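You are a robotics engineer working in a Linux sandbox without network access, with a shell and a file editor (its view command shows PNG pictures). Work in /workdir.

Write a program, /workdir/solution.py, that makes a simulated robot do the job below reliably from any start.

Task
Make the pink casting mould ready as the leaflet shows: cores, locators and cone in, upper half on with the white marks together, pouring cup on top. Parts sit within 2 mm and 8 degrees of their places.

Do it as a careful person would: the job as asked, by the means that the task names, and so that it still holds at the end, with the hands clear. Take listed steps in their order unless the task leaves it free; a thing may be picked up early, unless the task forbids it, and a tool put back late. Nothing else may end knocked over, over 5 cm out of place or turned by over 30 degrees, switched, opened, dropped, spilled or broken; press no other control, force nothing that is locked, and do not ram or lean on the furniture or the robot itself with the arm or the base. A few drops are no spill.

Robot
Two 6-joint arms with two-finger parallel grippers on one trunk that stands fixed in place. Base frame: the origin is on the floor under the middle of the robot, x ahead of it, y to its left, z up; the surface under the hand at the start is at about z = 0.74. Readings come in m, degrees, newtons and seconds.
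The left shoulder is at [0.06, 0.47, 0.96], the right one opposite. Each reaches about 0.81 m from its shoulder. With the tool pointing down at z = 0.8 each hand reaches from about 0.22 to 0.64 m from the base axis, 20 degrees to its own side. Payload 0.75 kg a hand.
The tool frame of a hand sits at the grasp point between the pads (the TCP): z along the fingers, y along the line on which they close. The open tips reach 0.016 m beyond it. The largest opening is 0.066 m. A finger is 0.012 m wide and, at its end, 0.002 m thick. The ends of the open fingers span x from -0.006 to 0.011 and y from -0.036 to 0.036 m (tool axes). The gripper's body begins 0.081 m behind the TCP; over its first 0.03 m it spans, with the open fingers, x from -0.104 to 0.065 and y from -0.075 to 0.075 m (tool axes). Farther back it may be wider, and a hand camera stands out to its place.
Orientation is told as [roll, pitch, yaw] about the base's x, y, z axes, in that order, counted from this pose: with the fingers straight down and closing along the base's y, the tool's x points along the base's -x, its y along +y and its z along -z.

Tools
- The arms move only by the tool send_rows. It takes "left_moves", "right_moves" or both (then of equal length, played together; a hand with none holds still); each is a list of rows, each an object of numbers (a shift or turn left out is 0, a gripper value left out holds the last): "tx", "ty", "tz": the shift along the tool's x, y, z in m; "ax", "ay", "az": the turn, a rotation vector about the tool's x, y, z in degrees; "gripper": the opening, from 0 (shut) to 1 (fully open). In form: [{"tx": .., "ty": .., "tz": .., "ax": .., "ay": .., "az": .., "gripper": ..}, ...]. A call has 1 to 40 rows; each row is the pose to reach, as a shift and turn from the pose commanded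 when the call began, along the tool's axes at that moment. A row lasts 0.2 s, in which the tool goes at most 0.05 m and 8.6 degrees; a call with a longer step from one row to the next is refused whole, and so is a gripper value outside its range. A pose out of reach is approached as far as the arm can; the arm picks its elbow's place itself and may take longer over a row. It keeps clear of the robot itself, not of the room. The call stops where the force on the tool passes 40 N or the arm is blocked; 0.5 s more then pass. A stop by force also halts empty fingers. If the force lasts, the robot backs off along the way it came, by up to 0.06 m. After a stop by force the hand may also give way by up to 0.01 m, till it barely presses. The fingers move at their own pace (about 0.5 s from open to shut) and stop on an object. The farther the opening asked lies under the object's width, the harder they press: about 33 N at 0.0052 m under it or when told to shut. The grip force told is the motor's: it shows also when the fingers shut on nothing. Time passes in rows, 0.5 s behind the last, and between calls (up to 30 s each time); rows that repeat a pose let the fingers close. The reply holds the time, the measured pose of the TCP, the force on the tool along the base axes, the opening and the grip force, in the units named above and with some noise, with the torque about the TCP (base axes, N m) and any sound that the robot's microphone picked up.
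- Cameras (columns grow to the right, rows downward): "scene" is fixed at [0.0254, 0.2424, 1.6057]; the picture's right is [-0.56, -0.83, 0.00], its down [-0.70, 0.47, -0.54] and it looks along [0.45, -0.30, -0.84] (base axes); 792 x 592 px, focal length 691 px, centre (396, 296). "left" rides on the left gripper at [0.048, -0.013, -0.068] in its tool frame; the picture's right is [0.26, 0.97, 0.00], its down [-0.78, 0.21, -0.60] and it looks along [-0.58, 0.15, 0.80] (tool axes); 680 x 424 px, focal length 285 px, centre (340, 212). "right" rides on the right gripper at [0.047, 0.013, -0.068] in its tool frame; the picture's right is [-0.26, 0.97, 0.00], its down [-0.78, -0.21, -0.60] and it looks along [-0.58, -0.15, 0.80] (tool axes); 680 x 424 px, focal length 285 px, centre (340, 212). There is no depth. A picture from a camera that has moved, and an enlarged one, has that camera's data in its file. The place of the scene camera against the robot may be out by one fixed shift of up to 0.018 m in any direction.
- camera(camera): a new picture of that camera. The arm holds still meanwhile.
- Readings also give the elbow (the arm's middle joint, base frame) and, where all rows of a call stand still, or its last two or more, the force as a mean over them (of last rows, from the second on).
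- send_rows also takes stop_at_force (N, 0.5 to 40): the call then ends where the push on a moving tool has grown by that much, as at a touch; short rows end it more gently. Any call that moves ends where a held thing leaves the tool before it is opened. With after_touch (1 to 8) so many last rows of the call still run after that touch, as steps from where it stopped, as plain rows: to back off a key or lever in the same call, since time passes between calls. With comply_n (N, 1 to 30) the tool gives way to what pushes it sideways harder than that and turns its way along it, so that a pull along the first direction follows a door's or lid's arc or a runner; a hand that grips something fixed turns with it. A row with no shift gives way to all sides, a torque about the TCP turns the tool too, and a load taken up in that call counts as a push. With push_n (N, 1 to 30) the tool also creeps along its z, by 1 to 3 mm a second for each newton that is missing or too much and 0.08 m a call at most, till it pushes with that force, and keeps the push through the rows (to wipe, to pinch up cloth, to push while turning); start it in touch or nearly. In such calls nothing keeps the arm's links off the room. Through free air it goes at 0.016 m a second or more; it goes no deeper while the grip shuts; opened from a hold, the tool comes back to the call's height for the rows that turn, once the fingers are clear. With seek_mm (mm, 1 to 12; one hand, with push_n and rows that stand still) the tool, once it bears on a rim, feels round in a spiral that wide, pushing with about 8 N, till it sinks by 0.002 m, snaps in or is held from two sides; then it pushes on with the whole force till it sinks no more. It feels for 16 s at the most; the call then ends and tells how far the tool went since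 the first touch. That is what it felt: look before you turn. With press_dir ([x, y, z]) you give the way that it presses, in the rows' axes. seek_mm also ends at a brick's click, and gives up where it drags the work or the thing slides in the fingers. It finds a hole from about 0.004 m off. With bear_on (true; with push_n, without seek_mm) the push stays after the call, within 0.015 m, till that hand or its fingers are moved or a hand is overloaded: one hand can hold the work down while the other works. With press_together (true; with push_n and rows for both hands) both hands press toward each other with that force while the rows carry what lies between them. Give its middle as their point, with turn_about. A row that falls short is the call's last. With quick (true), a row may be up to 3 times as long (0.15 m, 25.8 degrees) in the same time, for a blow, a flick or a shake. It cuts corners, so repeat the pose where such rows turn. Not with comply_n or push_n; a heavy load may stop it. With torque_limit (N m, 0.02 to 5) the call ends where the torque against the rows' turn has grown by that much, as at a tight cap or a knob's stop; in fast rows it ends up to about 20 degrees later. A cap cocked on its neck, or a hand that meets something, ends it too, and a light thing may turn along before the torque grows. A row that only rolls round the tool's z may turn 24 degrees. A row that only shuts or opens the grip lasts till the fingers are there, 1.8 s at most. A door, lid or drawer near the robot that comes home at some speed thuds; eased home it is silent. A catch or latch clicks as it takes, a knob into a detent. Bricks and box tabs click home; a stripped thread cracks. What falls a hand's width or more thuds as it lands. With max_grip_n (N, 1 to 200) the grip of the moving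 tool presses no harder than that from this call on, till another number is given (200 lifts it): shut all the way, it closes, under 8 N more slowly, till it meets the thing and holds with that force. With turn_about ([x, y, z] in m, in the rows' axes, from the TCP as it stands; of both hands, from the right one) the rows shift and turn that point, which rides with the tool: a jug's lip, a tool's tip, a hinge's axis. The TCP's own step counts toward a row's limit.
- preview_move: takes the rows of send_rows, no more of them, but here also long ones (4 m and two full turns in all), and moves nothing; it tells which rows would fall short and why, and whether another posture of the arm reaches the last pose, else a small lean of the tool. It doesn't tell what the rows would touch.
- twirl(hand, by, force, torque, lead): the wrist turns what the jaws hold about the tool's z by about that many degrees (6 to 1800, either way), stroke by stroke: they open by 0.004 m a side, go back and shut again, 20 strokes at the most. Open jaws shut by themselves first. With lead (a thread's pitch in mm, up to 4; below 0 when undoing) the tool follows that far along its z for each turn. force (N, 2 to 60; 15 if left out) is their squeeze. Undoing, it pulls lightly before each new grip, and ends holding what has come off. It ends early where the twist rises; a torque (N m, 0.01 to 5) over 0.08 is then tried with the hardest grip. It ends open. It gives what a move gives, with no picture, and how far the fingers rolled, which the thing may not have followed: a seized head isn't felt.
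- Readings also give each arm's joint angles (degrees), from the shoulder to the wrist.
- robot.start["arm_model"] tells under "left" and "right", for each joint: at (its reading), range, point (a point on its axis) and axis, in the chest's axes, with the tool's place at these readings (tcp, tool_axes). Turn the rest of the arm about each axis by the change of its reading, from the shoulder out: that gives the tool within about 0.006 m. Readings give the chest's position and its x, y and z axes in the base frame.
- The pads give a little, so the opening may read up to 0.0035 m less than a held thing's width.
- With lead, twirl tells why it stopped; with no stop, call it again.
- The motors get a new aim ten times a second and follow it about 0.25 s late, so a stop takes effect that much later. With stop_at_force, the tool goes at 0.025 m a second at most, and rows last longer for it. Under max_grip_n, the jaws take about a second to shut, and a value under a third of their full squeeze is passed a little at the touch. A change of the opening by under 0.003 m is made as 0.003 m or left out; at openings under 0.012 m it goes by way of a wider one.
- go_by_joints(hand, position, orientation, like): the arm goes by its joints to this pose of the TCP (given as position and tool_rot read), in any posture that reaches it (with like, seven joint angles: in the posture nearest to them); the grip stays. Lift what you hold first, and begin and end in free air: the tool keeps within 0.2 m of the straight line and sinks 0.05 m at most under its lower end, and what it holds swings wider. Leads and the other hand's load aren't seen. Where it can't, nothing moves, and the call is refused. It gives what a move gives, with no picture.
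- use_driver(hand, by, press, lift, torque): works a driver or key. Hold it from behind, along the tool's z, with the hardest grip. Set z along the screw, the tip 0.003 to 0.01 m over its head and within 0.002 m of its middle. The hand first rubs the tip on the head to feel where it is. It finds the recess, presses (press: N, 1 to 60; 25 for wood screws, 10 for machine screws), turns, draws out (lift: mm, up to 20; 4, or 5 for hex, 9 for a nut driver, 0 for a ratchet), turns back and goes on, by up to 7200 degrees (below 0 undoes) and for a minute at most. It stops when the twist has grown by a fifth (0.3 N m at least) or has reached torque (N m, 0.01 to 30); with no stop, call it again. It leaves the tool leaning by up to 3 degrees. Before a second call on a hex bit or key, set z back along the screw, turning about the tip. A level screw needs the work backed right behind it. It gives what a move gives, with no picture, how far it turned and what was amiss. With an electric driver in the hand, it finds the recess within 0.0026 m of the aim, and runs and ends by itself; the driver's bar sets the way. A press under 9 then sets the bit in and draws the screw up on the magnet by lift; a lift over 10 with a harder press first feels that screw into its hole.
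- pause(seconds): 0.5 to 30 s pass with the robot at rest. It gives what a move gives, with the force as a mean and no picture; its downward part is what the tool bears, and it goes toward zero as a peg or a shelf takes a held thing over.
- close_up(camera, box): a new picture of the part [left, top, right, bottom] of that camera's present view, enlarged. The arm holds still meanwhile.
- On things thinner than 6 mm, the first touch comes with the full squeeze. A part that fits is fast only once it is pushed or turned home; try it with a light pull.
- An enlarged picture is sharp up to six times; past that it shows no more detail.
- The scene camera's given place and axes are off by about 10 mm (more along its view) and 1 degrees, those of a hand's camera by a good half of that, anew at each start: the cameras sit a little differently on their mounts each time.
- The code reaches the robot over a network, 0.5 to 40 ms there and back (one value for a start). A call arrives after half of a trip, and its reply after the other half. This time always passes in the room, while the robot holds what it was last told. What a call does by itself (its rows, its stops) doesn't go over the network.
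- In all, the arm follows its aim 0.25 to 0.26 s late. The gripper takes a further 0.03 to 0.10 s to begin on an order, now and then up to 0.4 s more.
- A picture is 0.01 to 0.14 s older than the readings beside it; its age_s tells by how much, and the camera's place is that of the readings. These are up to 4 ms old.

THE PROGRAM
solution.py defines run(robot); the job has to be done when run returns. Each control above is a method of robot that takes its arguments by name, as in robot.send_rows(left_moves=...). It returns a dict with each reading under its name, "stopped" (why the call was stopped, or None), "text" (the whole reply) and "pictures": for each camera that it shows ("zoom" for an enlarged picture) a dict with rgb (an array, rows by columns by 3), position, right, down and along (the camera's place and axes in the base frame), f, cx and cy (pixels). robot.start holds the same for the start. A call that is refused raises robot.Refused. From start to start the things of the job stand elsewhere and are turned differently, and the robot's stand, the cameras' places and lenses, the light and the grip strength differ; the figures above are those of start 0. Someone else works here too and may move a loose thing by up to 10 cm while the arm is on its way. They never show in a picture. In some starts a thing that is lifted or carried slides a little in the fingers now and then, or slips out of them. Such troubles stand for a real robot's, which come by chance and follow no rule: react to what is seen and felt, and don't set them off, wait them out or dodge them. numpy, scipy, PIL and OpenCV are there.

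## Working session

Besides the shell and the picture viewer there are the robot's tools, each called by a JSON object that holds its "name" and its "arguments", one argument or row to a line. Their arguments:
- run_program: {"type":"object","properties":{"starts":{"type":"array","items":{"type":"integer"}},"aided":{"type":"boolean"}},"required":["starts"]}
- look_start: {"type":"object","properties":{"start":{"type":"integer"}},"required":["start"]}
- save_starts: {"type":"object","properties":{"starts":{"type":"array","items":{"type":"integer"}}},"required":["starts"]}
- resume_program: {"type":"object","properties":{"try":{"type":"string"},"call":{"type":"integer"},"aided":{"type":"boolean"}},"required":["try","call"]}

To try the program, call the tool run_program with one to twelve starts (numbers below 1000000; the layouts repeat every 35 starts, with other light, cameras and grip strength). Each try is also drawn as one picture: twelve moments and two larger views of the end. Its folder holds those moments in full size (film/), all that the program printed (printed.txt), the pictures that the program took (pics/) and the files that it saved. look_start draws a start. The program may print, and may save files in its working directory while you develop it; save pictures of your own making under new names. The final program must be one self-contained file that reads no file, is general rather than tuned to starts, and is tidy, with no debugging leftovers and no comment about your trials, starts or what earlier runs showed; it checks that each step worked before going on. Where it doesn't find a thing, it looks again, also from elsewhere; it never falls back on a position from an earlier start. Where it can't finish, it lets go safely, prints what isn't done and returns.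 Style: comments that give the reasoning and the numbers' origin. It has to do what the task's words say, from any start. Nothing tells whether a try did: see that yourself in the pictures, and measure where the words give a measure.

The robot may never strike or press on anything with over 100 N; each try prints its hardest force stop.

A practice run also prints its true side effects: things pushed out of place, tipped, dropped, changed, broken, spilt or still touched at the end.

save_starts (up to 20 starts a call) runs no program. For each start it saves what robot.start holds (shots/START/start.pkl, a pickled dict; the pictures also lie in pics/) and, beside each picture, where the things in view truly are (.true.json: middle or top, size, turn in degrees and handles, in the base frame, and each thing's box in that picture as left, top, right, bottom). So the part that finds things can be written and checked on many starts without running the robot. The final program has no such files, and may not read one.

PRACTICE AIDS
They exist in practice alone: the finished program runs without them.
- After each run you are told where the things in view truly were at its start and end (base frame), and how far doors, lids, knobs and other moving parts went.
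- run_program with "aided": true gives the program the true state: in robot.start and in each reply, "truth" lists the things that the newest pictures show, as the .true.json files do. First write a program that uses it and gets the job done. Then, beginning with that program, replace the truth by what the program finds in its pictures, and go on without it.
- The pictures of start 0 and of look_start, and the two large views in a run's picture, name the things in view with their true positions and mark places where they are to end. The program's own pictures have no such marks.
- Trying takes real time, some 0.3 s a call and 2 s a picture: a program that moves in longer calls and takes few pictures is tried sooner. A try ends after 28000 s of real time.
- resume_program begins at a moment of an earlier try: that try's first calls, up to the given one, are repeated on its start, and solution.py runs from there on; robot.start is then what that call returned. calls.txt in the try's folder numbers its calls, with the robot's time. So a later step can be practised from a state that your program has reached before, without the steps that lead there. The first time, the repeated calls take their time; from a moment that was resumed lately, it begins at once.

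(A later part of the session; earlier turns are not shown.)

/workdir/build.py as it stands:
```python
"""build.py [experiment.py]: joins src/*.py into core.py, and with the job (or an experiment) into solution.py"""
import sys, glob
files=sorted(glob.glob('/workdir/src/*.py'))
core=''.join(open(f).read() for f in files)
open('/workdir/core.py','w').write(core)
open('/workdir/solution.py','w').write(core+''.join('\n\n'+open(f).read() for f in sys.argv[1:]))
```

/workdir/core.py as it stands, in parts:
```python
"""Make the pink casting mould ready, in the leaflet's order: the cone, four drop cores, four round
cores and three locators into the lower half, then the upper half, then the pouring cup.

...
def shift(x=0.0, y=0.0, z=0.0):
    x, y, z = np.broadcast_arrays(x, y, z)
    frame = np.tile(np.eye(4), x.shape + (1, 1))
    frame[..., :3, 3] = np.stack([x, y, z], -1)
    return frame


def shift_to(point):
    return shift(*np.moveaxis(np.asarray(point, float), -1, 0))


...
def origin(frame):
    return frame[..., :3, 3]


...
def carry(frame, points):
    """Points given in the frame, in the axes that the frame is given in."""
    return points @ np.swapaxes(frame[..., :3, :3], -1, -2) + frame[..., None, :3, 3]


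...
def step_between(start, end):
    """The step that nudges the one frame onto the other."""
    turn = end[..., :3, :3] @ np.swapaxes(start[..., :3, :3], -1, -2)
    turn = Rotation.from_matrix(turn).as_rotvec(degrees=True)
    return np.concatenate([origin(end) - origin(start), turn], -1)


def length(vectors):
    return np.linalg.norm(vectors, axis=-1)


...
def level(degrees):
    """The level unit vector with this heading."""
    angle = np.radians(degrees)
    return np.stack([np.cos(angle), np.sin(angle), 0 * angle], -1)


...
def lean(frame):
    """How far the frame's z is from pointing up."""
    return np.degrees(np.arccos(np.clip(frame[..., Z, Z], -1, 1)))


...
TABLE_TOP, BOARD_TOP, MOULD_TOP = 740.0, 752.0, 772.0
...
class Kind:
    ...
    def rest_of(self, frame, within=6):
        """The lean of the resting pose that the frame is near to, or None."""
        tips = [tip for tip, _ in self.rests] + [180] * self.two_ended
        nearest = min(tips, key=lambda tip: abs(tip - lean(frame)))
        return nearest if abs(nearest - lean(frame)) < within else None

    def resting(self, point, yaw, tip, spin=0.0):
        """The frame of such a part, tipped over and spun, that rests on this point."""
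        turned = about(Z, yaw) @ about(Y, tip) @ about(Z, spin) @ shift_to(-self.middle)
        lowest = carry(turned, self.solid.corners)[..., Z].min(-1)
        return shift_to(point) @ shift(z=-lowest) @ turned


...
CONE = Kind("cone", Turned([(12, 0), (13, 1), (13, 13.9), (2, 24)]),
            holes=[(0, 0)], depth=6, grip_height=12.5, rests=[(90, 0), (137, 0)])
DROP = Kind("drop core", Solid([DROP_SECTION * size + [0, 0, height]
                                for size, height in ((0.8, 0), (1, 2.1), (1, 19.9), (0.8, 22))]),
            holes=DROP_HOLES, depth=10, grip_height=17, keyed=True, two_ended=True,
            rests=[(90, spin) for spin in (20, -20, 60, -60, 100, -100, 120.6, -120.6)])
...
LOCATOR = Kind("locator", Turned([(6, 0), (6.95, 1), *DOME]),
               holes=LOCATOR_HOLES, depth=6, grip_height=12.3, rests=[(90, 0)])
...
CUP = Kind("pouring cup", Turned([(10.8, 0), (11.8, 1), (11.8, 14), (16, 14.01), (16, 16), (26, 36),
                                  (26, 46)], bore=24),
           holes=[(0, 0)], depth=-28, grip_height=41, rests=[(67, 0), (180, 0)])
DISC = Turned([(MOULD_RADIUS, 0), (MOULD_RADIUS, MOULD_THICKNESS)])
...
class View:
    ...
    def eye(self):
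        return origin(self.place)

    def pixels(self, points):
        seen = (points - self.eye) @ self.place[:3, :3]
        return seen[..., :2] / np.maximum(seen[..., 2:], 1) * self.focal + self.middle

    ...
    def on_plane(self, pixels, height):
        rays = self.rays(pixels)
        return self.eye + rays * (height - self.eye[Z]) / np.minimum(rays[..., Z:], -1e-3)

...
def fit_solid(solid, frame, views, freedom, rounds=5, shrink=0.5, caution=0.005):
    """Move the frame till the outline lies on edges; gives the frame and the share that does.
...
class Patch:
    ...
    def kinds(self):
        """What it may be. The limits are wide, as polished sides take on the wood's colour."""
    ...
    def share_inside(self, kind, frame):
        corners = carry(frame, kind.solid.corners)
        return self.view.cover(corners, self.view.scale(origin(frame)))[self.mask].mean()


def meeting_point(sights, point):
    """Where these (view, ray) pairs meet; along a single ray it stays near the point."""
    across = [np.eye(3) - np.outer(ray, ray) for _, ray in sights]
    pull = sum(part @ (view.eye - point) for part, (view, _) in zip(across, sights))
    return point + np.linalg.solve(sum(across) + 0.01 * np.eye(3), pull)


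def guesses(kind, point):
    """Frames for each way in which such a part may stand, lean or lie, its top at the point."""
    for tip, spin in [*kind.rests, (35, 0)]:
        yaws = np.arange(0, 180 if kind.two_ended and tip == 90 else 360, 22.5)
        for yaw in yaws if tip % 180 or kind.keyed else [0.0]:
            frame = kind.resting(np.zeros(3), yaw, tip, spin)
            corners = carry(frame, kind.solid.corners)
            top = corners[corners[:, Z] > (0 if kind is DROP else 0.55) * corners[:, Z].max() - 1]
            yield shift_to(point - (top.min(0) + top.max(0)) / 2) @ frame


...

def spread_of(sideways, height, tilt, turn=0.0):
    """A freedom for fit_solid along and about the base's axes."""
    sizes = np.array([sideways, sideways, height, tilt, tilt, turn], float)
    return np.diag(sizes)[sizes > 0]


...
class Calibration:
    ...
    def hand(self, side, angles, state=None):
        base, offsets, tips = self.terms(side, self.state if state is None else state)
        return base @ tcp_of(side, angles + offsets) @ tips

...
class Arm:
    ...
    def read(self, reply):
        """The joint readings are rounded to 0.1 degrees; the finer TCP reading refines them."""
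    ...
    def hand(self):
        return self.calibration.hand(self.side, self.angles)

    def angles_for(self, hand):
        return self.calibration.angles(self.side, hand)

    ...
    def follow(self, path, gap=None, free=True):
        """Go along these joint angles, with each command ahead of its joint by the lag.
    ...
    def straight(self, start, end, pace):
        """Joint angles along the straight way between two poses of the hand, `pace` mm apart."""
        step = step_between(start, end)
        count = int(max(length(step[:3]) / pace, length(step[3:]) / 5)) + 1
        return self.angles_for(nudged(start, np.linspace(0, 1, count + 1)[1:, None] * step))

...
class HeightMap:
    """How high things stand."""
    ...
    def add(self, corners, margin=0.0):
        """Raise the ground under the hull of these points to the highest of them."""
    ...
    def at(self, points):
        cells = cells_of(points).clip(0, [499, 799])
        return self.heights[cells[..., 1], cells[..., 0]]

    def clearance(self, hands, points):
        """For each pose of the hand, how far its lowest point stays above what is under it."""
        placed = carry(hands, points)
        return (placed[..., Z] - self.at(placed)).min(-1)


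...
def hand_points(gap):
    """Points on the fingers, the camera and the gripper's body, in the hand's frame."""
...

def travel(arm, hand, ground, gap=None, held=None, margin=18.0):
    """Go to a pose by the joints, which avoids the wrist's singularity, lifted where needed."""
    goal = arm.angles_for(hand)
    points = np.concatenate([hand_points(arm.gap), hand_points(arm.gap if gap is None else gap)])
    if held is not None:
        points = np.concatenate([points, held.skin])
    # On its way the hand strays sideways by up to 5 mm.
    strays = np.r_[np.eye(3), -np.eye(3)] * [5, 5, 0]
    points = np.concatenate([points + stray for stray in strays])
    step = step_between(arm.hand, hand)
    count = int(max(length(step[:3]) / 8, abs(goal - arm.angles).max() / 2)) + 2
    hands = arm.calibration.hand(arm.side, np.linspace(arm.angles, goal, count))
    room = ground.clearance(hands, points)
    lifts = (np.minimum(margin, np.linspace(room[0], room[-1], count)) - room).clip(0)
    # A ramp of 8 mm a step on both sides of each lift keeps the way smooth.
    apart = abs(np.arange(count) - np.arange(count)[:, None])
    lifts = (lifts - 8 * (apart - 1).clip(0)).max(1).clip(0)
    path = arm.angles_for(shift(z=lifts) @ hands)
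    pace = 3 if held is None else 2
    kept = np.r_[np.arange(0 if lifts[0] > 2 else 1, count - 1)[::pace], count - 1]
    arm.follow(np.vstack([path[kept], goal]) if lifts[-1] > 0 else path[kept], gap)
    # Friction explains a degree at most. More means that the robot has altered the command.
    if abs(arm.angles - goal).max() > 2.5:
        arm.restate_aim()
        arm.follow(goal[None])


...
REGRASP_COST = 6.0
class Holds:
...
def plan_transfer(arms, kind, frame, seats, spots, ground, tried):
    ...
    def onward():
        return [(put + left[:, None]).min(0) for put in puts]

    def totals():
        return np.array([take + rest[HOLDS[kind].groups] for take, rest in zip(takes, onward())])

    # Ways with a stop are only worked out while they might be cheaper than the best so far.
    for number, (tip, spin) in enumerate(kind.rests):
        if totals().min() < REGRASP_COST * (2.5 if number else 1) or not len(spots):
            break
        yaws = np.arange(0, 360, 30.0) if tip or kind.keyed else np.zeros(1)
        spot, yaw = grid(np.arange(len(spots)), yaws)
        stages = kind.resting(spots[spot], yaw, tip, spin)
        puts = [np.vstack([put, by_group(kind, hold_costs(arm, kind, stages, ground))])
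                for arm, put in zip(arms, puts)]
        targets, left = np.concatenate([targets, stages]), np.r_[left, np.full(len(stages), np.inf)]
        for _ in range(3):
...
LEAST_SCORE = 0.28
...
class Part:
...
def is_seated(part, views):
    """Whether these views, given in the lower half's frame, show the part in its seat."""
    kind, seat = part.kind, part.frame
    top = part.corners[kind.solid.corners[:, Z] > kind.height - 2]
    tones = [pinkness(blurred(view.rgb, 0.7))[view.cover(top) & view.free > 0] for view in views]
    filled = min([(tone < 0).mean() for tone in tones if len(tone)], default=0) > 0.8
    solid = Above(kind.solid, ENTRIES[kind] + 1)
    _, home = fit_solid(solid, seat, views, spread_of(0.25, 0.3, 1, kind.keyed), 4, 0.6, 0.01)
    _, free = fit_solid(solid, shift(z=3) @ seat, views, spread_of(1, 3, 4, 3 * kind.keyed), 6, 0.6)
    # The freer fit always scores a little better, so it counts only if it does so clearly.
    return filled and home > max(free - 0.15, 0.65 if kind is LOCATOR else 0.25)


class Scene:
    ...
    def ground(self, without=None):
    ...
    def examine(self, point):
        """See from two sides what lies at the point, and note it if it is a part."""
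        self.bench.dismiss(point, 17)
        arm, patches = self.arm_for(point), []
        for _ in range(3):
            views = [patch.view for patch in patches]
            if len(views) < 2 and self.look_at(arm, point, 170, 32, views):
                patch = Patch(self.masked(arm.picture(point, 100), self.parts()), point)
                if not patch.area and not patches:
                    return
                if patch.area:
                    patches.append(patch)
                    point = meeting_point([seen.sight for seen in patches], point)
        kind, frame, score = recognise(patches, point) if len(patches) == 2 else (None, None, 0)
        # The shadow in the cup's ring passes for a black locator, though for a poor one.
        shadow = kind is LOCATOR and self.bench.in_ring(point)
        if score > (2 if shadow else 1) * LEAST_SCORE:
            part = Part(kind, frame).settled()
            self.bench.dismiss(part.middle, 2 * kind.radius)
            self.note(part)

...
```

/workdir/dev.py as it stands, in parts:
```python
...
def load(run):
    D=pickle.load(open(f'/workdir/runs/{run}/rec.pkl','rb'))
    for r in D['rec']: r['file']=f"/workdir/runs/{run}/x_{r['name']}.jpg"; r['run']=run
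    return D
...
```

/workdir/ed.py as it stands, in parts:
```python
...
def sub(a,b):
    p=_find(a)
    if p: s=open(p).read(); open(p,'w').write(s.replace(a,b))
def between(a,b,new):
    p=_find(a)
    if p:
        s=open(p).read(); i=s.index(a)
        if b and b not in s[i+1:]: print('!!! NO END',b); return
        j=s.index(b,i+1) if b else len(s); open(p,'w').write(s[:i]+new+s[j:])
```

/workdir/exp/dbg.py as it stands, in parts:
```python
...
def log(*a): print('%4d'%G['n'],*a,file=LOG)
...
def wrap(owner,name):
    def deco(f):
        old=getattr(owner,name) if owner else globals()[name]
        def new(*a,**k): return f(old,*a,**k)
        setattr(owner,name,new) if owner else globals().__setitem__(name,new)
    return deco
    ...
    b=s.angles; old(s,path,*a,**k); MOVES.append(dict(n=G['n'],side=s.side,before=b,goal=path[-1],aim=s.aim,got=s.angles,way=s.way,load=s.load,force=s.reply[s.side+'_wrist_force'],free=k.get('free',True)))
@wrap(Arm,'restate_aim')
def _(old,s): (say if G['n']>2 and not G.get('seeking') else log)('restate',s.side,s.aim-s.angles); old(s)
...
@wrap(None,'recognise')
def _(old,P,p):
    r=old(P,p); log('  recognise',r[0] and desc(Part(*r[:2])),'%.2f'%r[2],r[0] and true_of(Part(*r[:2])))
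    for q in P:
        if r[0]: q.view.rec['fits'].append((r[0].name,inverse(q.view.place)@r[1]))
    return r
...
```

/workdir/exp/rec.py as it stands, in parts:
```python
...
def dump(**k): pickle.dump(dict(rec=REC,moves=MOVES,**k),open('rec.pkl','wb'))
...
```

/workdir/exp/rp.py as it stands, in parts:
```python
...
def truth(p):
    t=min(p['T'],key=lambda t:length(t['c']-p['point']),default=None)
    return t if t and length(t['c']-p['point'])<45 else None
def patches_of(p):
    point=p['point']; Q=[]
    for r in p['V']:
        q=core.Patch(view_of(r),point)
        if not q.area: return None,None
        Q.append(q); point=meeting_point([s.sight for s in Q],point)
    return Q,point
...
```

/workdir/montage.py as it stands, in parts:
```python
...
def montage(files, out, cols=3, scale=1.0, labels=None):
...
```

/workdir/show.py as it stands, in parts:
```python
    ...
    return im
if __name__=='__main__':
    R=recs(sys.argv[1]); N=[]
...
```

```bash
cd /workdir && cp -r src old/021 && grep -h "seated cone" runs/0{18,19,20,21}_*/log.txt | awk '{print $4,$5,$NF}' | sort | uniq -c | awk '{printf "%s %s %s x%s; ",$2,$3,$4,$1}'; echo; cat > exp/ev.py <<'E'
from exp.rp import *
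import sys
from multiprocessing import Pool
from functools import lru_cache
@lru_cache(2)
def fixed(run): return pickle.load(open(f'runs/{run}/scene.pkl','rb'))[1]
def ground_of(p):
    g=HeightMap(fixed(p['run'])); g.add(carry(p['V'][1]['mould']@shift(z=-20),DISC.corners)); return g
def guesses2(kind,sights,point,floors,mode):
    extra=[(35,0)]+[(180,0)]*(kind is CONE)+[(90,0)]*(kind is CUP)
    for tip, spin in [*kind.rests,*extra]:
        yaws = np.arange(0, 180 if kind.two_ended and tip == 90 else 360, 22.5)
        for yaw in yaws if tip % 180 or kind.keyed else [0.0]:
            frame = kind.resting(np.zeros(3), yaw, tip, spin)
            corners = carry(frame, kind.solid.corners)
            top = corners[corners[:, Z] > (0 if kind is DROP else 0.55) * corners[:, Z].max() - 1]
            top=(top.min(0) + top.max(0)) / 2; mid=(corners.min(0)+corners.max(0))/2
            yield shift_to(point - top) @ frame
            for a in {'old':[],'top':[top],'mid':[mid],'half':[(top+mid)/2]}[mode]:
                for floor in floors:
                    seen=np.mean([v.eye+r*(floor+a[Z]-v.eye[Z])/r[Z] for v,r in sights],0)
                    yield shift_to(seen-a)@frame
def rec2(patches,point,ground,mode):
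    views = [patch.view for patch in patches]; sights=[patch.sight for patch in patches]
    point = meeting_point(sights, point)
    floors=np.unique(ground.at(point+8*level(np.arange(0,360,90.))).clip(max=MOULD_TOP))
    def fit(kind, frame, *search):
        frame, score = fit_solid(kind.solid, frame, views, *search)
        score *= np.mean([patch.share_inside(kind, frame) for patch in patches])
        return kind, frame, score * (1 if kind.rest_of(frame) is not None or lean(frame)>174 else 0.9)
    out=[]
    for kind in {kind for patch in patches for kind in patch.kinds()}:
        wide = 5 if kind is CUP else 2.5
        fits = [fit(kind, frame, np.diag([wide, wide, wide, 6, 6, 6]), 2) for frame in guesses2(kind,sights,point,floors,mode)]
        for _, frame, _ in sorted(fits, key=lambda found: -found[2])[:6]:
            k,f,s = fit(kind, frame, np.diag([1, 1, 1, 5, 5, 5.0]), 6, 0.6)
            out.append((k.name,f,s,float(ground.clearance(f,k.solid.corners))))
    return out
def job(a):
    i,mode=a; p=P[i]; Q,pt=patches_of(p)
    if Q is None: return i,[],0
    t=time.process_time(); r=rec2(Q,pt,ground_of(p),mode); return i,r,time.process_time()-t
def chosen():
    I=[]
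    for i,p in enumerate(P):
        if not os.path.exists(f"runs/{p['run']}/scene.pkl"): continue
        t=truth(p)
        if t is None: keep=i%3==0
        elif t['tilt']<5: keep=i%8==0 or t['kind'] in('cone','pouring cup') and i%3==0
        else: keep=t['kind']!='drop core' or i%2==0
        if keep: I.append(i)
    return I
if __name__=='__main__':
    for mode in sys.argv[1:]:
        with Pool(2) as pool: R=pool.map(job,[(i,mode) for i in chosen()],4)
        pickle.dump(R,open(f'exp/ev_{mode}.pkl','wb')); print(mode,len(R),np.mean([r[2] for r in R]),flush=True)
E
cat > exp/ev2.py <<'E'
from exp.rp import *
import sys
from collections import Counter
for mode in sys.argv[2:]:
  for pen in (0,float(sys.argv[1])):
    R=pickle.load(open(f'exp/ev_{mode}.pkl','rb')); C=Counter(); bad=[]
    for i,F,_ in R:
        p=P[i]; t=truth(p); key=(t['kind'][:5],int(round(t['tilt']/45))*45) if t else ('none',0)
        n,f,s,c=max(F,key=lambda x:x[2]*(1-pen*np.clip(abs(x[3])-2,0,10)),default=(None,None,0,0)); s*=1-pen*np.clip(abs(c)-2,0,10)
        if s<=LEAST_SCORE: res='miss'
        else:
            k=KIND[n]; m=Part(k,f).middle; l=lean(f)
            ok=any(u['kind']==n and length(u['c']-m)<6 and (abs(l-u['tilt'])<15 or k.two_ended and abs(180-l-u['tilt'])<15) for u in p['T'])
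            res='ok' if ok else 'WRONG'
        C[key,res]+=1
        if res=='WRONG' or res=='miss' and t: bad.append(f"{p['run']}/{p['n']} {key} {res} {n} l{0 if f is None else lean(f):.0f} {s:.2f} c{c:.0f}")
    print(mode,pen,' '.join(f"{k[0]}{k[1]}:{C[k,'ok']}/{C[k,'miss']}/{C[k,'WRONG']}" for k in sorted({k for k,_ in C})))
  if os.environ.get('V'): print('\n'.join(bad))
E
time ./py exp/ev.py old top
```

```text
False 0.15 t137 x1; False 0.23 t22 x1; False 0.24 t22 x1; True 0.43 t144 x1; True 0.78 t0 x2; True 0.80 t0 x3; True 0.81 t0 x1; True 0.82 t0 x5; True 0.83 t0 x6; True 0.84 t0 x6; True 0.85 t0 x4; True 0.86 t0 x8; True 0.87 t0 x14; True 0.88 t0 x9; True 0.89 t0 x13; True 0.90 t0 x6; True 0.91 t0 x7; True 0.92 t0 x2; True 0.93 t0 x1; True 0.94 t0 x2; True 0.96 t0 x5; True 0.97 t0 x1; True 0.98 t0 x2; True 0.99 t0 x3; True 1.00 t0 x19; 
old 387 1.8208408334573651
Still running in the background as job /tmp/bash_jobs.1000/7715871bc88c (pid 9389).
```

```bash
cd /workdir && cat ed.py; ./py exp/ev2.py 0.02 old
```

```text
import glob
def _find(a):
    fs=[f for f in glob.glob('/workdir/src/*.py')+['/workdir/exp/dbg.py']*0 if a in open(f).read()]
    if len(fs)!=1 or open(fs[0]).read().count(a)!=1: print('!!! NO UNIQUE MATCH',fs,repr(a[:90])); return None
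    return fs[0]
def sub(a,b):
    p=_find(a)
    if p: s=open(p).read(); open(p,'w').write(s.replace(a,b))
def between(a,b,new):
    p=_find(a)
    if p:
        s=open(p).read(); i=s.index(a)
        if b and b not in s[i+1:]: print('!!! NO END',b); return
        j=s.index(b,i+1) if b else len(s); open(p,'w').write(s[:i]+new+s[j:])
old 0 cone0:16/0/1 cone45:17/0/0 cone135:22/1/2 cone180:4/0/4 drop 0:33/0/0 drop 90:46/2/1 drop 180:0/1/0 locat0:34/0/0 locat45:3/0/0 locat90:21/0/1 none0:1/38/1 pouri0:23/4/0 pouri45:3/0/0 pouri90:31/15/1 round0:44/0/0 round90:17/0/0
old 0.02 cone0:16/0/1 cone45:17/0/0 cone135:22/1/2 cone180:8/0/0 drop 0:33/0/0 drop 90:46/2/1 drop 180:0/1/0 locat0:34/0/0 locat45:3/0/0 locat90:21/0/1 none0:1/38/1 pouri0:23/4/0 pouri45:3/0/0 pouri90:31/16/0 round0:44/0/0 round90:17/0/0
```

```bash
cd /workdir && cat /tmp/bash_jobs.1000/7715871bc88c/stdout | tail -2; V=1 ./py exp/ev2.py 0.02 old top; (./py exp/ev.py mid > exp/mid.out 2>&1 &)
```

```text
old 387 1.8208408334573651
top 387 3.632200330669253
old 0 cone0:16/0/1 cone45:17/0/0 cone135:22/1/2 cone180:4/0/4 drop 0:33/0/0 drop 90:46/2/1 drop 180:0/1/0 locat0:34/0/0 locat45:3/0/0 locat90:21/0/1 none0:1/38/1 pouri0:23/4/0 pouri45:3/0/0 pouri90:31/15/1 round0:44/0/0 round90:17/0/0
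old 0.02 cone0:16/0/1 cone45:17/0/0 cone135:22/1/2 cone180:8/0/0 drop 0:33/0/0 drop 90:46/2/1 drop 180:0/1/0 locat0:34/0/0 locat45:3/0/0 locat90:21/0/1 none0:1/38/1 pouri0:23/4/0 pouri45:3/0/0 pouri90:31/16/0 round0:44/0/0 round90:17/0/0
015_start8/88 ('pouri', 0) miss pouring cup l33 0.12 c-70
017_start6/133 ('drop ', 90) miss pouring cup l36 0.05 c-13
017_start7/555 ('drop ', 180) miss drop core l9 0.23 c-9
018_start10/163 ('cone', 135) WRONG cone l2 0.38 c-6
019_start19/129 ('drop ', 90) WRONG drop core l90 0.55 c-3
019_start33/107 ('pouri', 0) miss pouring cup l13 0.13 c-62
020_start35/109 ('pouri', 0) miss pouring cup l14 0.17 c-37
020_start38/161 ('cone', 0) WRONG cone l180 0.54 c-8
020_start39/466 ('pouri', 0) miss pouring cup l13 0.12 c-51
020_start39/665 ('locat', 90) WRONG locator l29 0.33 c-6
020_start40/111 ('none', 0) WRONG locator l47 0.33 c-17
020_start40/133 ('cone', 135) miss pouring cup l70 0.16 c-8
020_start41/292 ('drop ', 90) miss pouring cup l90 0.18 c-18
021_start50/164 ('cone', 135) WRONG cone l20 0.34 c-5
021_start58/510 ('pouri', 90) miss pouring cup l28 0.10 c-51
021_start58/532 ('pouri', 90) miss pouring cup l95 0.16 c-10
021_start58/536 ('pouri', 90) miss pouring cup l91 0.13 c-47
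021_start58/541 ('pouri', 90) miss locator l36 0.23 c-26
021_start58/556 ('pouri', 90) miss cone l90 0.13 c-7
021_start58/612 ('pouri', 90) miss pouring cup l84 0.13 c-61
021_start58/617 ('pouri', 90) miss pouring cup l85 0.14 c-35
021_start58/622 ('pouri', 90) miss pouring cup l0 0.16 c-74
021_start58/646 ('pouri', 90) miss pouring cup l70 0.17 c-1
021_start58/663 ('pouri', 90) miss pouring cup l5 0.12 c-46
021_start58/711 ('pouri', 90) miss pouring cup l174 0.12 c-47
021_start58/716 ('pouri', 90) miss pouring cup l62 0.13 c-23
021_start58/721 ('pouri', 90) miss locator l95 0.21 c-11
021_start58/784 ('pouri', 90) miss pouring cup l86 0.15 c-33
021_start58/921 ('pouri', 90) miss pouring cup l24 0.13 c-26
021_start58/1023 ('pouri', 90) miss pouring cup l79 0.12 c-44
top 0 cone0:17/0/0 cone45:17/0/0 cone135:25/0/0 cone180:4/0/4 drop 0:33/0/0 drop 90:46/2/1 drop 180:0/1/0 locat0:34/0/0 locat45:3/0/0 locat90:22/0/0 none0:1/38/1 pouri0:24/3/0 pouri45:3/0/0 pouri90:37/9/1 round0:44/0/0 round90:17/0/0
top 0.02 cone0:17/0/0 cone45:17/0/0 cone135:25/0/0 cone180:8/0/0 drop 0:33/0/0 drop 90:46/2/1 drop 180:0/1/0 locat0:34/0/0 locat45:3/0/0 locat90:21/0/1 none0:1/38/1 pouri0:24/3/0 pouri45:3/0/0 pouri90:37/10/0 round0:44/0/0 round90:17/0/0
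015_start8/88 ('pouri', 0) miss pouring cup l56 0.21 c-4
017_start6/133 ('drop ', 90) miss pouring cup l54 0.13 c5
017_start7/555 ('drop ', 180) miss drop core l9 0.23 c-9
019_start19/129 ('drop ', 90) WRONG drop core l90 0.55 c-3
019_start33/107 ('pouri', 0) miss locator l22 0.13 c-5
020_start39/466 ('pouri', 0) miss pouring cup l13 0.12 c-51
020_start39/665 ('locat', 90) WRONG locator l35 0.34 c2
020_start40/111 ('none', 0) WRONG locator l47 0.33 c-17
020_start41/292 ('drop ', 90) miss pouring cup l90 0.18 c-18
021_start58/510 ('pouri', 90) miss pouring cup l70 0.21 c-2
021_start58/536 ('pouri', 90) miss cone l85 0.15 c-15
021_start58/541 ('pouri', 90) miss locator l81 0.24 c-7
021_start58/556 ('pouri', 90) miss cone l82 0.16 c-11
021_start58/612 ('pouri', 90) miss pouring cup l84 0.13 c-61
021_start58/622 ('pouri', 90) miss pouring cup l0 0.16 c-74
021_start58/663 ('pouri', 90) miss pouring cup l66 0.14 c1
021_start58/711 ('pouri', 90) miss pouring cup l50 0.19 c-0
021_start58/721 ('pouri', 90) miss locator l86 0.22 c-11
021_start58/784 ('pouri', 90) miss pouring cup l86 0.15 c-33
```

```bash
cd /workdir && cat > exp/look.py <<'E'
from exp.rp import *
import sys
R={i:F for i,F,_ in pickle.load(open(f'exp/ev_{sys.argv[1]}.pkl','rb'))}
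ims=[];lab=[]
for a in sys.argv[2:]:
    run,n=a.split('/'); p=get(run,int(n)); Q,pt=patches_of(p); i=[j for j,q in enumerate(P) if q is p][0]
    n_,f,s,c=max(R[i],key=lambda x:x[2])
    for q in Q: ims.append(pic(q,[(KIND[n_],f)])); lab.append(a+' %d'%q.area)
montage(ims,'v/m.png',4,.62,lab)
E
./py exp/look.py top 015_start8/88 017_start6/133 019_start19/129 019_start33/107 020_start39/466 020_start39/665 020_start40/111 020_start41/292 021_start58/510 021_start58/536
```

```text
(no output)
```

View /workdir/v/m.png

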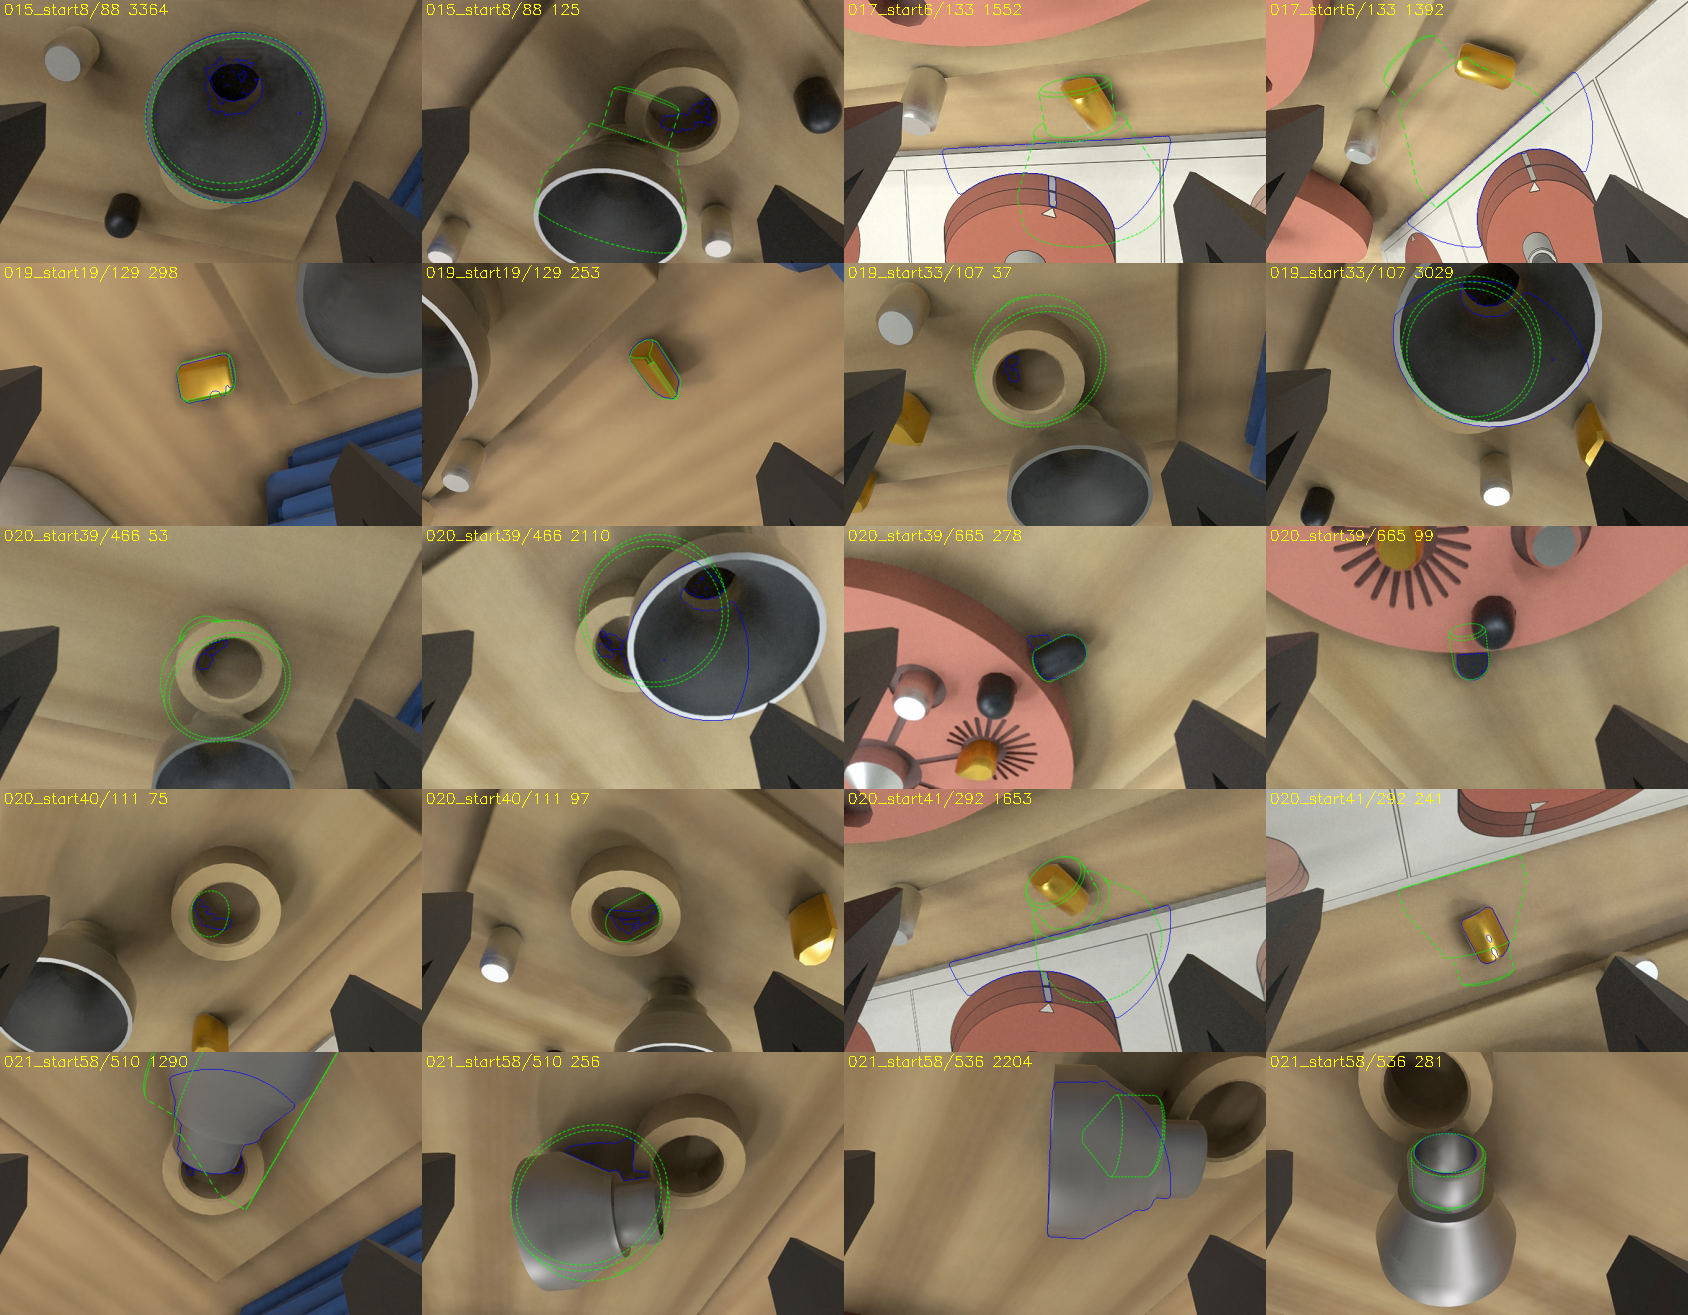

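```bash
cd /workdir && for i in $(seq 56); do [ -s exp/mid.out ] && break; sleep 10; done; cat exp/mid.out
```

```text
(no output)
```

```bash
cd /workdir && for i in $(seq 56); do [ -s exp/mid.out ] && break; sleep 10; done; cat exp/mid.out; V=1 ./py exp/ev2.py 0.02 mid
```

```text
mid 387 4.012090276387597
mid 0 cone0:17/0/0 cone45:17/0/0 cone135:24/1/0 cone180:3/0/5 drop 0:33/0/0 drop 90:46/2/1 drop 180:0/1/0 locat0:33/0/1 locat45:3/0/0 locat90:22/0/0 none0:1/38/1 pouri0:24/3/0 pouri45:3/0/0 pouri90:39/7/1 round0:44/0/0 round90:17/0/0
mid 0.02 cone0:17/0/0 cone45:17/0/0 cone135:24/1/0 cone180:8/0/0 drop 0:33/0/0 drop 90:46/2/1 drop 180:0/1/0 locat0:33/0/1 locat45:3/0/0 locat90:21/0/1 none0:1/38/1 pouri0:24/3/0 pouri45:3/0/0 pouri90:39/8/0 round0:44/0/0 round90:17/0/0
015_start8/88 ('pouri', 0) miss pouring cup l47 0.24 c-7
017_start6/133 ('drop ', 90) miss pouring cup l34 0.07 c4
017_start7/555 ('drop ', 180) miss drop core l9 0.23 c-9
019_start19/129 ('drop ', 90) WRONG drop core l90 0.55 c-3
019_start33/107 ('pouri', 0) miss pouring cup l60 0.15 c-13
020_start36/655 ('locat', 0) WRONG locator l70 0.45 c-4
020_start39/466 ('pouri', 0) miss pouring cup l13 0.12 c-51
020_start39/665 ('locat', 90) WRONG locator l35 0.34 c2
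020_start40/111 ('none', 0) WRONG locator l47 0.33 c-17
020_start40/133 ('cone', 135) miss pouring cup l70 0.16 c-8
020_start41/292 ('drop ', 90) miss pouring cup l88 0.17 c-14
021_start58/510 ('pouri', 90) miss pouring cup l70 0.20 c-2
021_start58/541 ('pouri', 90) miss locator l36 0.23 c-26
021_start58/612 ('pouri', 90) miss pouring cup l84 0.13 c-61
021_start58/622 ('pouri', 90) miss pouring cup l0 0.16 c-74
021_start58/663 ('pouri', 90) miss pouring cup l65 0.14 c1
021_start58/711 ('pouri', 90) miss pouring cup l174 0.12 c-47
021_start58/721 ('pouri', 90) miss locator l95 0.21 c-11
021_start58/784 ('pouri', 90) miss pouring cup l86 0.15 c-33
```

```bash
cd /workdir && ./py - <<'E'
from ed import *
between("def guesses(kind, point):","def spread_of(",'''def guesses(kind, sights, point, floors):
    """Frames for each way in which such a part may stand, lean or lie, its top in these sights.

    Where they meet tells its height only to 20 mm or so, as each view shows another side of it.
    So it is also tried at the heights at which it would rest on these floors.
    """
    for tip, spin in [*kind.rests, (35, 0)]:
        yaws = np.arange(0, 180 if kind.two_ended and tip == 90 else 360, 22.5)
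        for yaw in yaws if tip % 180 or kind.keyed else [0.0]:
            frame = kind.resting(np.zeros(3), yaw, tip, spin)
            corners = carry(frame, kind.solid.corners)
            top = corners[corners[:, Z] > (0 if kind is DROP else 0.55) * corners[:, Z].max() - 1]
            top = (top.min(0) + top.max(0)) / 2
            yield shift_to(point - top) @ frame
            for floor in floors:
                seen = [view.on_plane(view.pixels(view.eye + 100 * ray), floor + top[Z])
                        for view, ray in sights]
                yield shift_to(np.mean(seen, 0) - top) @ frame


def recognise(patches, point, ground):
    """The kind, frame and score of the part that explains these patches best."""
    views, sights = [patch.view for patch in patches], [patch.sight for patch in patches]
    point = meeting_point(sights, point)
    floors = np.unique(ground.at(point + 8 * level(np.arange(0, 360, 90.0))).clip(max=MOULD_TOP))

    def fit(kind, frame, *search):
        frame, score = fit_solid(kind.solid, frame, views, *search)
        score *= np.mean([patch.share_inside(kind, frame) for patch in patches])
        # Leaning on something is rarer than resting, which decides between like outlines.
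        return kind, frame, score * (1 if kind.rest_of(frame) is not None else 0.9)

    def merit(found):
        """A cone on its tip has the outline of an upright one that floats 10 mm over the ground."""
        kind, frame, score = found
        return score * np.interp(abs(ground.clearance(frame, kind.solid.corners)), [2, 12], [1, 0.8])

    best = []
    for kind in {kind for patch in patches for kind in patch.kinds()}:
        wide = 5 if kind is CUP else 2.5
        fits = [fit(kind, frame, np.diag([wide, wide, wide, 6, 6, 6]), 2)
                for frame in guesses(kind, sights, point, floors)]
        for _, frame, _ in sorted(fits, key=merit)[-6:]:
            best.append(fit(kind, frame, np.diag([1, 1, 1, 5, 5, 5.0]), 6, 0.6))
    return max(best, key=merit, default=(None, None, 0.0))


''')
sub("""        kind, frame, score = recognise(patches, point) if len(patches) == 2 else (None, None, 0)
""","""        if len(patches) < 2:
            return
        kind, frame, score = recognise(patches, point, self.ground())
""")
sub("0.65 if kind is LOCATOR else 0.25)","0.65 if kind in (CONE, LOCATOR) else 0.25)")
between("def travel(","    # Friction explains a degree",'''def travel(arm, hand, ground, gap=None, held=None):
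    """Go to a pose by the joints, which avoids the wrist's singularity, lifted where needed."""
    goal = arm.angles_for(hand)
    points = np.concatenate([hand_points(arm.gap), hand_points(arm.gap if gap is None else gap)])
    if held is not None:
        points = np.concatenate([points, held.skin])
    # On its way the hand strays sideways by up to 5 mm, and sags by up to half of the 18 mm kept.
    strays = np.r_[np.eye(3), -np.eye(3)] * [5, 5, 0]
    points = np.concatenate([points + stray for stray in strays])
    step = step_between(arm.hand, hand)
    count = int(max(length(step[:3]) / 8, abs(goal - arm.angles).max() / 2)) + 2
    hands = arm.calibration.hand(arm.side, np.linspace(arm.angles, goal, count))
    # A ramp of 8 mm a step on both sides of each lift keeps the way smooth.
    apart = abs(np.arange(count) - np.arange(count)[:, None])
    lifts = (18 - ground.clearance(hands, points) - 8 * (apart - 1).clip(0)).max(1)
    lifted = shift(z=np.where(lifts > 2, lifts, 0)) @ hands
    kept = np.r_[np.arange(1, count - 1)[::3 if held is None else 2], count - 1]
    rise = [arm.straight(hands[0], lifted[0], 30)] * (lifts[0] > 2)
    descent = [arm.straight(lifted[-1], hand, 20)] * (lifts[-1] > 2)
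    arm.follow(np.vstack([*rise, arm.angles_for(lifted[kept]), *descent]), gap)
''')
E
grep -n "rests" src/*.py
```

```text
src/b_shapes.py:110:    enough to leave them over the hole. rests: the (lean, spin) pairs in which it lies still.
src/b_shapes.py:114:    def __init__(self, name, solid, holes, depth, grip_height, rests=(), keyed=False,
src/b_shapes.py:118:        self.rests, self.keyed, self.two_ended = [(0, 0), *rests], keyed, two_ended
src/b_shapes.py:130:        tips = [tip for tip, _ in self.rests] + [180] * self.two_ended
src/b_shapes.py:135:        """The frame of such a part, tipped over and spun, that rests on this point."""
src/b_shapes.py:144:            holes=[(0, 0)], depth=6, grip_height=12.5, rests=[(90, 0), (137, 0)])
src/b_shapes.py:148:            rests=[(90, spin) for spin in (20, -20, 60, -60, 100, -100, 120.6, -120.6)])
src/b_shapes.py:150:             holes=ROUND_HOLES, depth=10, grip_height=17, rests=[(90, 0)], two_ended=True)
src/b_shapes.py:152:               holes=LOCATOR_HOLES, depth=6, grip_height=12.3, rests=[(90, 0)])
src/b_shapes.py:158:           holes=[(0, 0)], depth=-28, grip_height=41, rests=[(67, 0), (180, 0)])
src/c_wparts.py:87:    for tip, spin in [*kind.rests, (35, 0)]:
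src/d_arm.py:77:# A soft joint with friction rests short of its command by so many degrees:
src/f_plan.py:144:    for number, (tip, spin) in enumerate(kind.rests):
src/h_job.py:199:        """Set the part down on a free spot within easy reach, if possible so that it rests."""
```

```bash
cd /workdir && ./py - <<'E'
from ed import *
sub("rests=[(90, 0), (137, 0)])","rests=[(90, 0), (137, 0), (180, 0)])")
sub("rests=[(67, 0), (180, 0)])","rests=[(67, 0), (90, 0), (180, 0)])")
sub("""rests: the (lean, spin) pairs in which it lies still.
""","""rests: the (lean, spin) pairs in which it may lie still.
""")
sub("""        if totals().min() < REGRASP_COST * (2.5 if number else 1) or not len(spots):""",
"""        if totals().min() < REGRASP_COST * (2.5 if number else 1) or tip == 180 or not len(spots):""")
sub("""        kind, frame, score = found
        return score * np.interp(abs(ground.clearance(frame, kind.solid.corners)), [2, 12], [1, 0.8])""",
"""        kind, frame, score = found
        afloat = abs(ground.clearance(frame, kind.solid.corners))
        return score * np.interp(afloat, [2, 12], [1, 0.8])""")
s=open('exp/dbg.py').read()
s=s.replace("def _(old,P,p):\n    r=old(P,p);","def _(old,P,p,g):\n    r=old(P,p,g);")
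s=s.replace("@wrap(Arm,'restate_aim')","""@wrap(None,'travel')
def _(old,arm,hand,*a,**k):
    n=G['n']; G['trav']=[]; old(arm,hand,*a,**k); e=step_between(hand,arm.hand)
    if G['trav'] and (G['trav'][0]>45 or length(e[:3])>8): log('  travel top +%.0f miss'%G['trav'][0],e[:3],G['n']-n)
@wrap(Arm,'follow')
def _(old,s,path,*a,**k):
    z=origin(s.calibration.hand(s.side,np.vstack([s.angles,path])))[:,2]; G.setdefault('trav',[]).append(z.max()-max(z[0],z[-1])); old(s,path,*a,**k)
@wrap(Arm,'restate_aim')""",1)
open('exp/dbg.py','w').write(s)
E
python build.py exp/dbg.py; awk 'length>100' core.py; grep -n "def settle\|def resting" -A3 core.py | head; grep -v TEXT runs/021_start58/log.txt | awk '$1>=362 && $1<=372' | cut -c1-120
```

```text
313:    def resting(self, point, yaw, tip, spin=0.0):
314-        """The frame of such a part, tipped over and spun, that rests on this point."""
315-        turned = about(Z, yaw) @ about(Y, tip) @ about(Z, spin) @ shift_to(-self.middle)
316-        lowest = carry(turned, self.solid.corners)[..., Z].min(-1)
--
1085:    def settle(self, hand, tolerance, tries):
1086-        """Correct till the fingertips are within the tolerance sideways, twice that in height."""
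1087-        for _ in range(tries):
1088-            miss = origin(hand) - origin(self.hand)
--
 363   held 0.85 0.87 0.85 [-0.2 -0.1  1.5  0.1  3.4  0.1] gap 12.9 TRUE [ 1.6 -0.9  1.4] t179
 363   down True [-0.4  0.1 -0.2] [-1.7  1.2 -1.3  2.8  3.1 -0.3] [-3.1, -2.5, 3.0] TRUE [ 1.6 -0.9  1.4] t179
 367   learn right [ 0.  -0.1  0.4  0.1  0.  -0.1] True
 367   seated round core True 0.72 0.74 0.2 2.2 TRUE [ 0.5 -0.3  0. ] t180
 367 PICK locator [409.  75. 762.] lean 0 left tilt 0 camup roll 0 width 13.9 
 370   confirm locator 0.82 True [-1.  -0.1 -0.7  0.   0.   0. ] TRUE [ 1.1 -0.1  0.7] t0
```

{"name": "resume_program", "arguments": {
  "try": "021_start58",
  "call": 367,
  "aided": true
}}

```text
start 58: the program ran to its end; ended at 570 s after 3 calls; force stops 0; side effects: none; picture: runs/022_start58/film.png
truly, at the start (base frame, m): lower mould half middle [0.418, -0.063, 0.762], turned -177.0 degrees; drop core middle [0.337, 0.06, 0.763], turned -79.0 degrees; drop core middle [0.297, -0.056, 0.763], turned -72.0 degrees; drop core middle [0.394, 0.218, 0.763], turned 96.0 degrees; drop core middle [0.41, 0.108, 0.763], turned 141.0 degrees; round core middle [0.477, 0.077, 0.763], turned 125.0 degrees; round core middle [0.556, 0.233, 0.747], turned 90.0 degrees; round core middle [0.432, 0.225, 0.763], turned -102.0 degrees; round core middle [0.439, 0.06, 0.763], turned -89.0 degrees; domed locator middle [0.496, 0.144, 0.762], turned -95.0 degrees; domed locator middle [0.412, 0.075, 0.762], turned 97.0 degrees; domed locator middle [0.297, 0.109, 0.762], turned -103.0 degrees; spreader cone middle [0.531, 0.081, 0.764], turned 118.0 degrees; upper mould half middle [0.418, -0.3, 0.773], turned -54.0 degrees; pouring cup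 middle [0.484, 0.206, 0.775], turned -89.0 degrees; mould board middle [0.416, -0.075, 0.753], turned -89.0 degrees
truly, at the end (base frame, m): lower mould half middle [0.418, -0.063, 0.762], turned -177.0 degrees; drop core middle [0.455, -0.096, 0.773], turned 47.0 degrees; drop core middle [0.381, -0.03, 0.773], turned -130.0 degrees; drop core middle [0.385, -0.1, 0.773], turned -42.0 degrees; drop core middle [0.451, -0.026, 0.773], turned 136.0 degrees; round core middle [0.362, -0.066, 0.773], turned 125.0 degrees; round core middle [0.421, -0.119, 0.773], turned 37.0 degrees; round core middle [0.473, -0.06, 0.773], turned -165.0 degrees; round core middle [0.415, -0.007, 0.773], turned -99.0 degrees; domed locator middle [0.496, 0.144, 0.762], turned -95.0 degrees; domed locator middle [0.412, 0.075, 0.762], turned 97.0 degrees; domed locator middle [0.297, 0.109, 0.762], turned -103.0 degrees; spreader cone middle [0.418, -0.063, 0.778], turned 103.0 degrees; upper mould half middle [0.418, -0.3, 0.773], turned -54.0 degrees; pouring cup middle [0.455, 0.186, 0.778], turned -61.0 degrees; mould board middle [0.416, -0.075, 0.753], turned -89.0 degrees
3 Traceback (most recent call last):
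  File "solution.py", line 2480, in _
    try: old(Spy(robot))
         ~~~^^^^^^^^^^^^
  File "solution.py", line 2323, in run
    job.work()
    ~~~~~~~~^^
  File "solution.py", line 2048, in work
    self.step(self.undone()[0])
    ~~~~~~~~~^^^^^^^^^^^^^^^^^^
  File "solution.py", line 2055, in step
    scene.prepare()
    ~~~~~~~~~~~~~^^
  File "solution.py", line 1869, in prepare
    self.find_mount(arm)
    ~~~~~~~~~~~~~~~^^^^^
  File "solution.py", line 1850, in find_mount
    if found[-1][0] < 0.8 and self.look_at(arm, point, 220, 20):
                              ~~~~~~~~~~~~^^^^^^^^^^^^^^^^^^^^^
  File "solution.py", line 1781, in look_at
    self.use(arm)
    ~~~~~~~~^^^^^
  File "solution.py", line 1771, in use
    self.park(other)
    ~~~~~~~~~^^^^^^^
  File "solution.py", line 1764, in park
    travel(arm, beside, self.high_ground(), WIDE
3 END 3s cpu 0s pics 1
```

```bash
cd /workdir && tail -22 runs/022_start58/log.txt
```

```text
                              ~~~~~~~~~~~~^^^^^^^^^^^^^^^^^^^^^
  File "solution.py", line 1781, in look_at
    self.use(arm)
    ~~~~~~~~^^^^^
  File "solution.py", line 1771, in use
    self.park(other)
    ~~~~~~~~~^^^^^^^
  File "solution.py", line 1764, in park
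    travel(arm, beside, self.high_ground(), WIDEST_GAP)
    ~~~~~~^^^^^^^^^^^^^^^^^^^^^^^^^^^^^^^^^^^^^^^^^^^^^
  File "solution.py", line 2359, in new
    def new(*a,**k): return f(old,*a,**k)
                            ~^^^^^^^^^^^^
  File "solution.py", line 2379, in _
    n=G['n']; G['trav']=[]; old(arm,hand,*a,**k); e=step_between(hand,arm.hand)
                            ~~~^^^^^^^^^^^^^^^^^
  File "solution.py", line 1406, in travel
    rise = [arm.straight(hands[0], lifted[0], 30)] * (lifts[0] > 2)
           ~~~~~~~~~~~~~~~~~~~~~~~~~~~~~~~~~~~~~~~~^~~~~~~~~~~~~~~~
TypeError: can't multiply sequence by non-int of type 'numpy.bool'

   3 END 3s cpu 0s pics 1
```

```bash
cd /workdir && ./py - <<'E'
from ed import *
between("    rise = [arm.straight(","    # Friction explains a degree",'''    rise = arm.straight(hands[0], lifted[0], 30) if lifts[0] > 2 else []
    descent = arm.straight(lifted[-1], hand, 20) if lifts[-1] > 2 else []
    arm.follow(np.array([*rise, *arm.angles_for(lifted[kept]), *descent]), gap)
''')
E
python build.py exp/dbg.py
```

```text
(no output)
```

{"name": "resume_program", "arguments": {
  "try": "021_start58",
  "call": 367,
  "aided": true
}}

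```text
start 58: the program ran to its end; ended at 576 s after 6 calls; force stops 0; side effects: none; picture: runs/023_start58/film.png
truly, at the start (base frame, m): lower mould half middle [0.418, -0.063, 0.762], turned -177.0 degrees; drop core middle [0.337, 0.06, 0.763], turned -79.0 degrees; drop core middle [0.297, -0.056, 0.763], turned -72.0 degrees; drop core middle [0.394, 0.218, 0.763], turned 96.0 degrees; drop core middle [0.41, 0.108, 0.763], turned 141.0 degrees; round core middle [0.477, 0.077, 0.763], turned 125.0 degrees; round core middle [0.556, 0.233, 0.747], turned 90.0 degrees; round core middle [0.432, 0.225, 0.763], turned -102.0 degrees; round core middle [0.439, 0.06, 0.763], turned -89.0 degrees; domed locator middle [0.496, 0.144, 0.762], turned -95.0 degrees; domed locator middle [0.412, 0.075, 0.762], turned 97.0 degrees; domed locator middle [0.297, 0.109, 0.762], turned -103.0 degrees; spreader cone middle [0.531, 0.081, 0.764], turned 118.0 degrees; upper mould half middle [0.418, -0.3, 0.773], turned -54.0 degrees; pouring cup middle [0.484, 0.206, 0.775], turned -89.0 degrees; mould board middle [0.416, -0.075, 0.753], turned -89.0 degrees
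truly, at the end (base frame, m): lower mould half middle [0.418, -0.063, 0.762], turned -177.0 degrees; drop core middle [0.455, -0.096, 0.773], turned 47.0 degrees; drop core middle [0.381, -0.03, 0.773], turned -130.0 degrees; drop core middle [0.385, -0.1, 0.773], turned -42.0 degrees; drop core middle [0.451, -0.026, 0.773], turned 136.0 degrees; round core middle [0.362, -0.066, 0.773], turned 125.0 degrees; round core middle [0.421, -0.119, 0.773], turned 37.0 degrees; round core middle [0.473, -0.06, 0.773], turned -165.0 degrees; round core middle [0.415, -0.007, 0.773], turned -99.0 degrees; domed locator middle [0.496, 0.144, 0.762], turned -95.0 degrees; domed locator middle [0.412, 0.075, 0.762], turned 97.0 degrees; domed locator middle [0.297, 0.109, 0.762], turned -103.0 degrees; spreader cone middle [0.418, -0.063, 0.778], turned 103.0 degrees; upper mould half middle [0.418, -0.3, 0.773], turned -54.0 degrees; pouring cup middle [0.455, 0.186, 0.778], turned -61.0 degrees; mould board middle [0.416, -0.075, 0.753], turned -89.0 degrees
6 Traceback (most recent call last):
  File "solution.py", line 2480, in _
    try: old(Spy(robot))
         ~~~^^^^^^^^^^^^
  File "solution.py", line 2323, in run
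    job.work()
    ~~~~~~~~^^
  File "solution.py", line 2048, in work
    self.step(self.undone()[0])
    ~~~~~~~~~^^^^^^^^^^^^^^^^^^
  File "solution.py", line 2055, in step
    scene.prepare()
    ~~~~~~~~~~~~~^^
  File "solution.py", line 1869, in prepare
    self.find_mount(arm)
    ~~~~~~~~~~~~~~~^^^^^
  File "solution.py", line 1848, in find_mount
    found = [arm.find_mount()]
             ~~~~~~~~~~~~~~^^
  File "solution.py", line 2359, in new
    def new(*a,**k): return f(old,*a,**k)
                            ~^^^^^^^^^^^^
  File "solution.py", line 2387, in _
    def _(old,s): r=old(s); log('mount',s.side,'%.2f'%r[0],step_between(usual_mount(s.side),r[1])); return r
                    ~~~^^^
  File "solution.py",
6 END 10s cpu 1s pics 2
```

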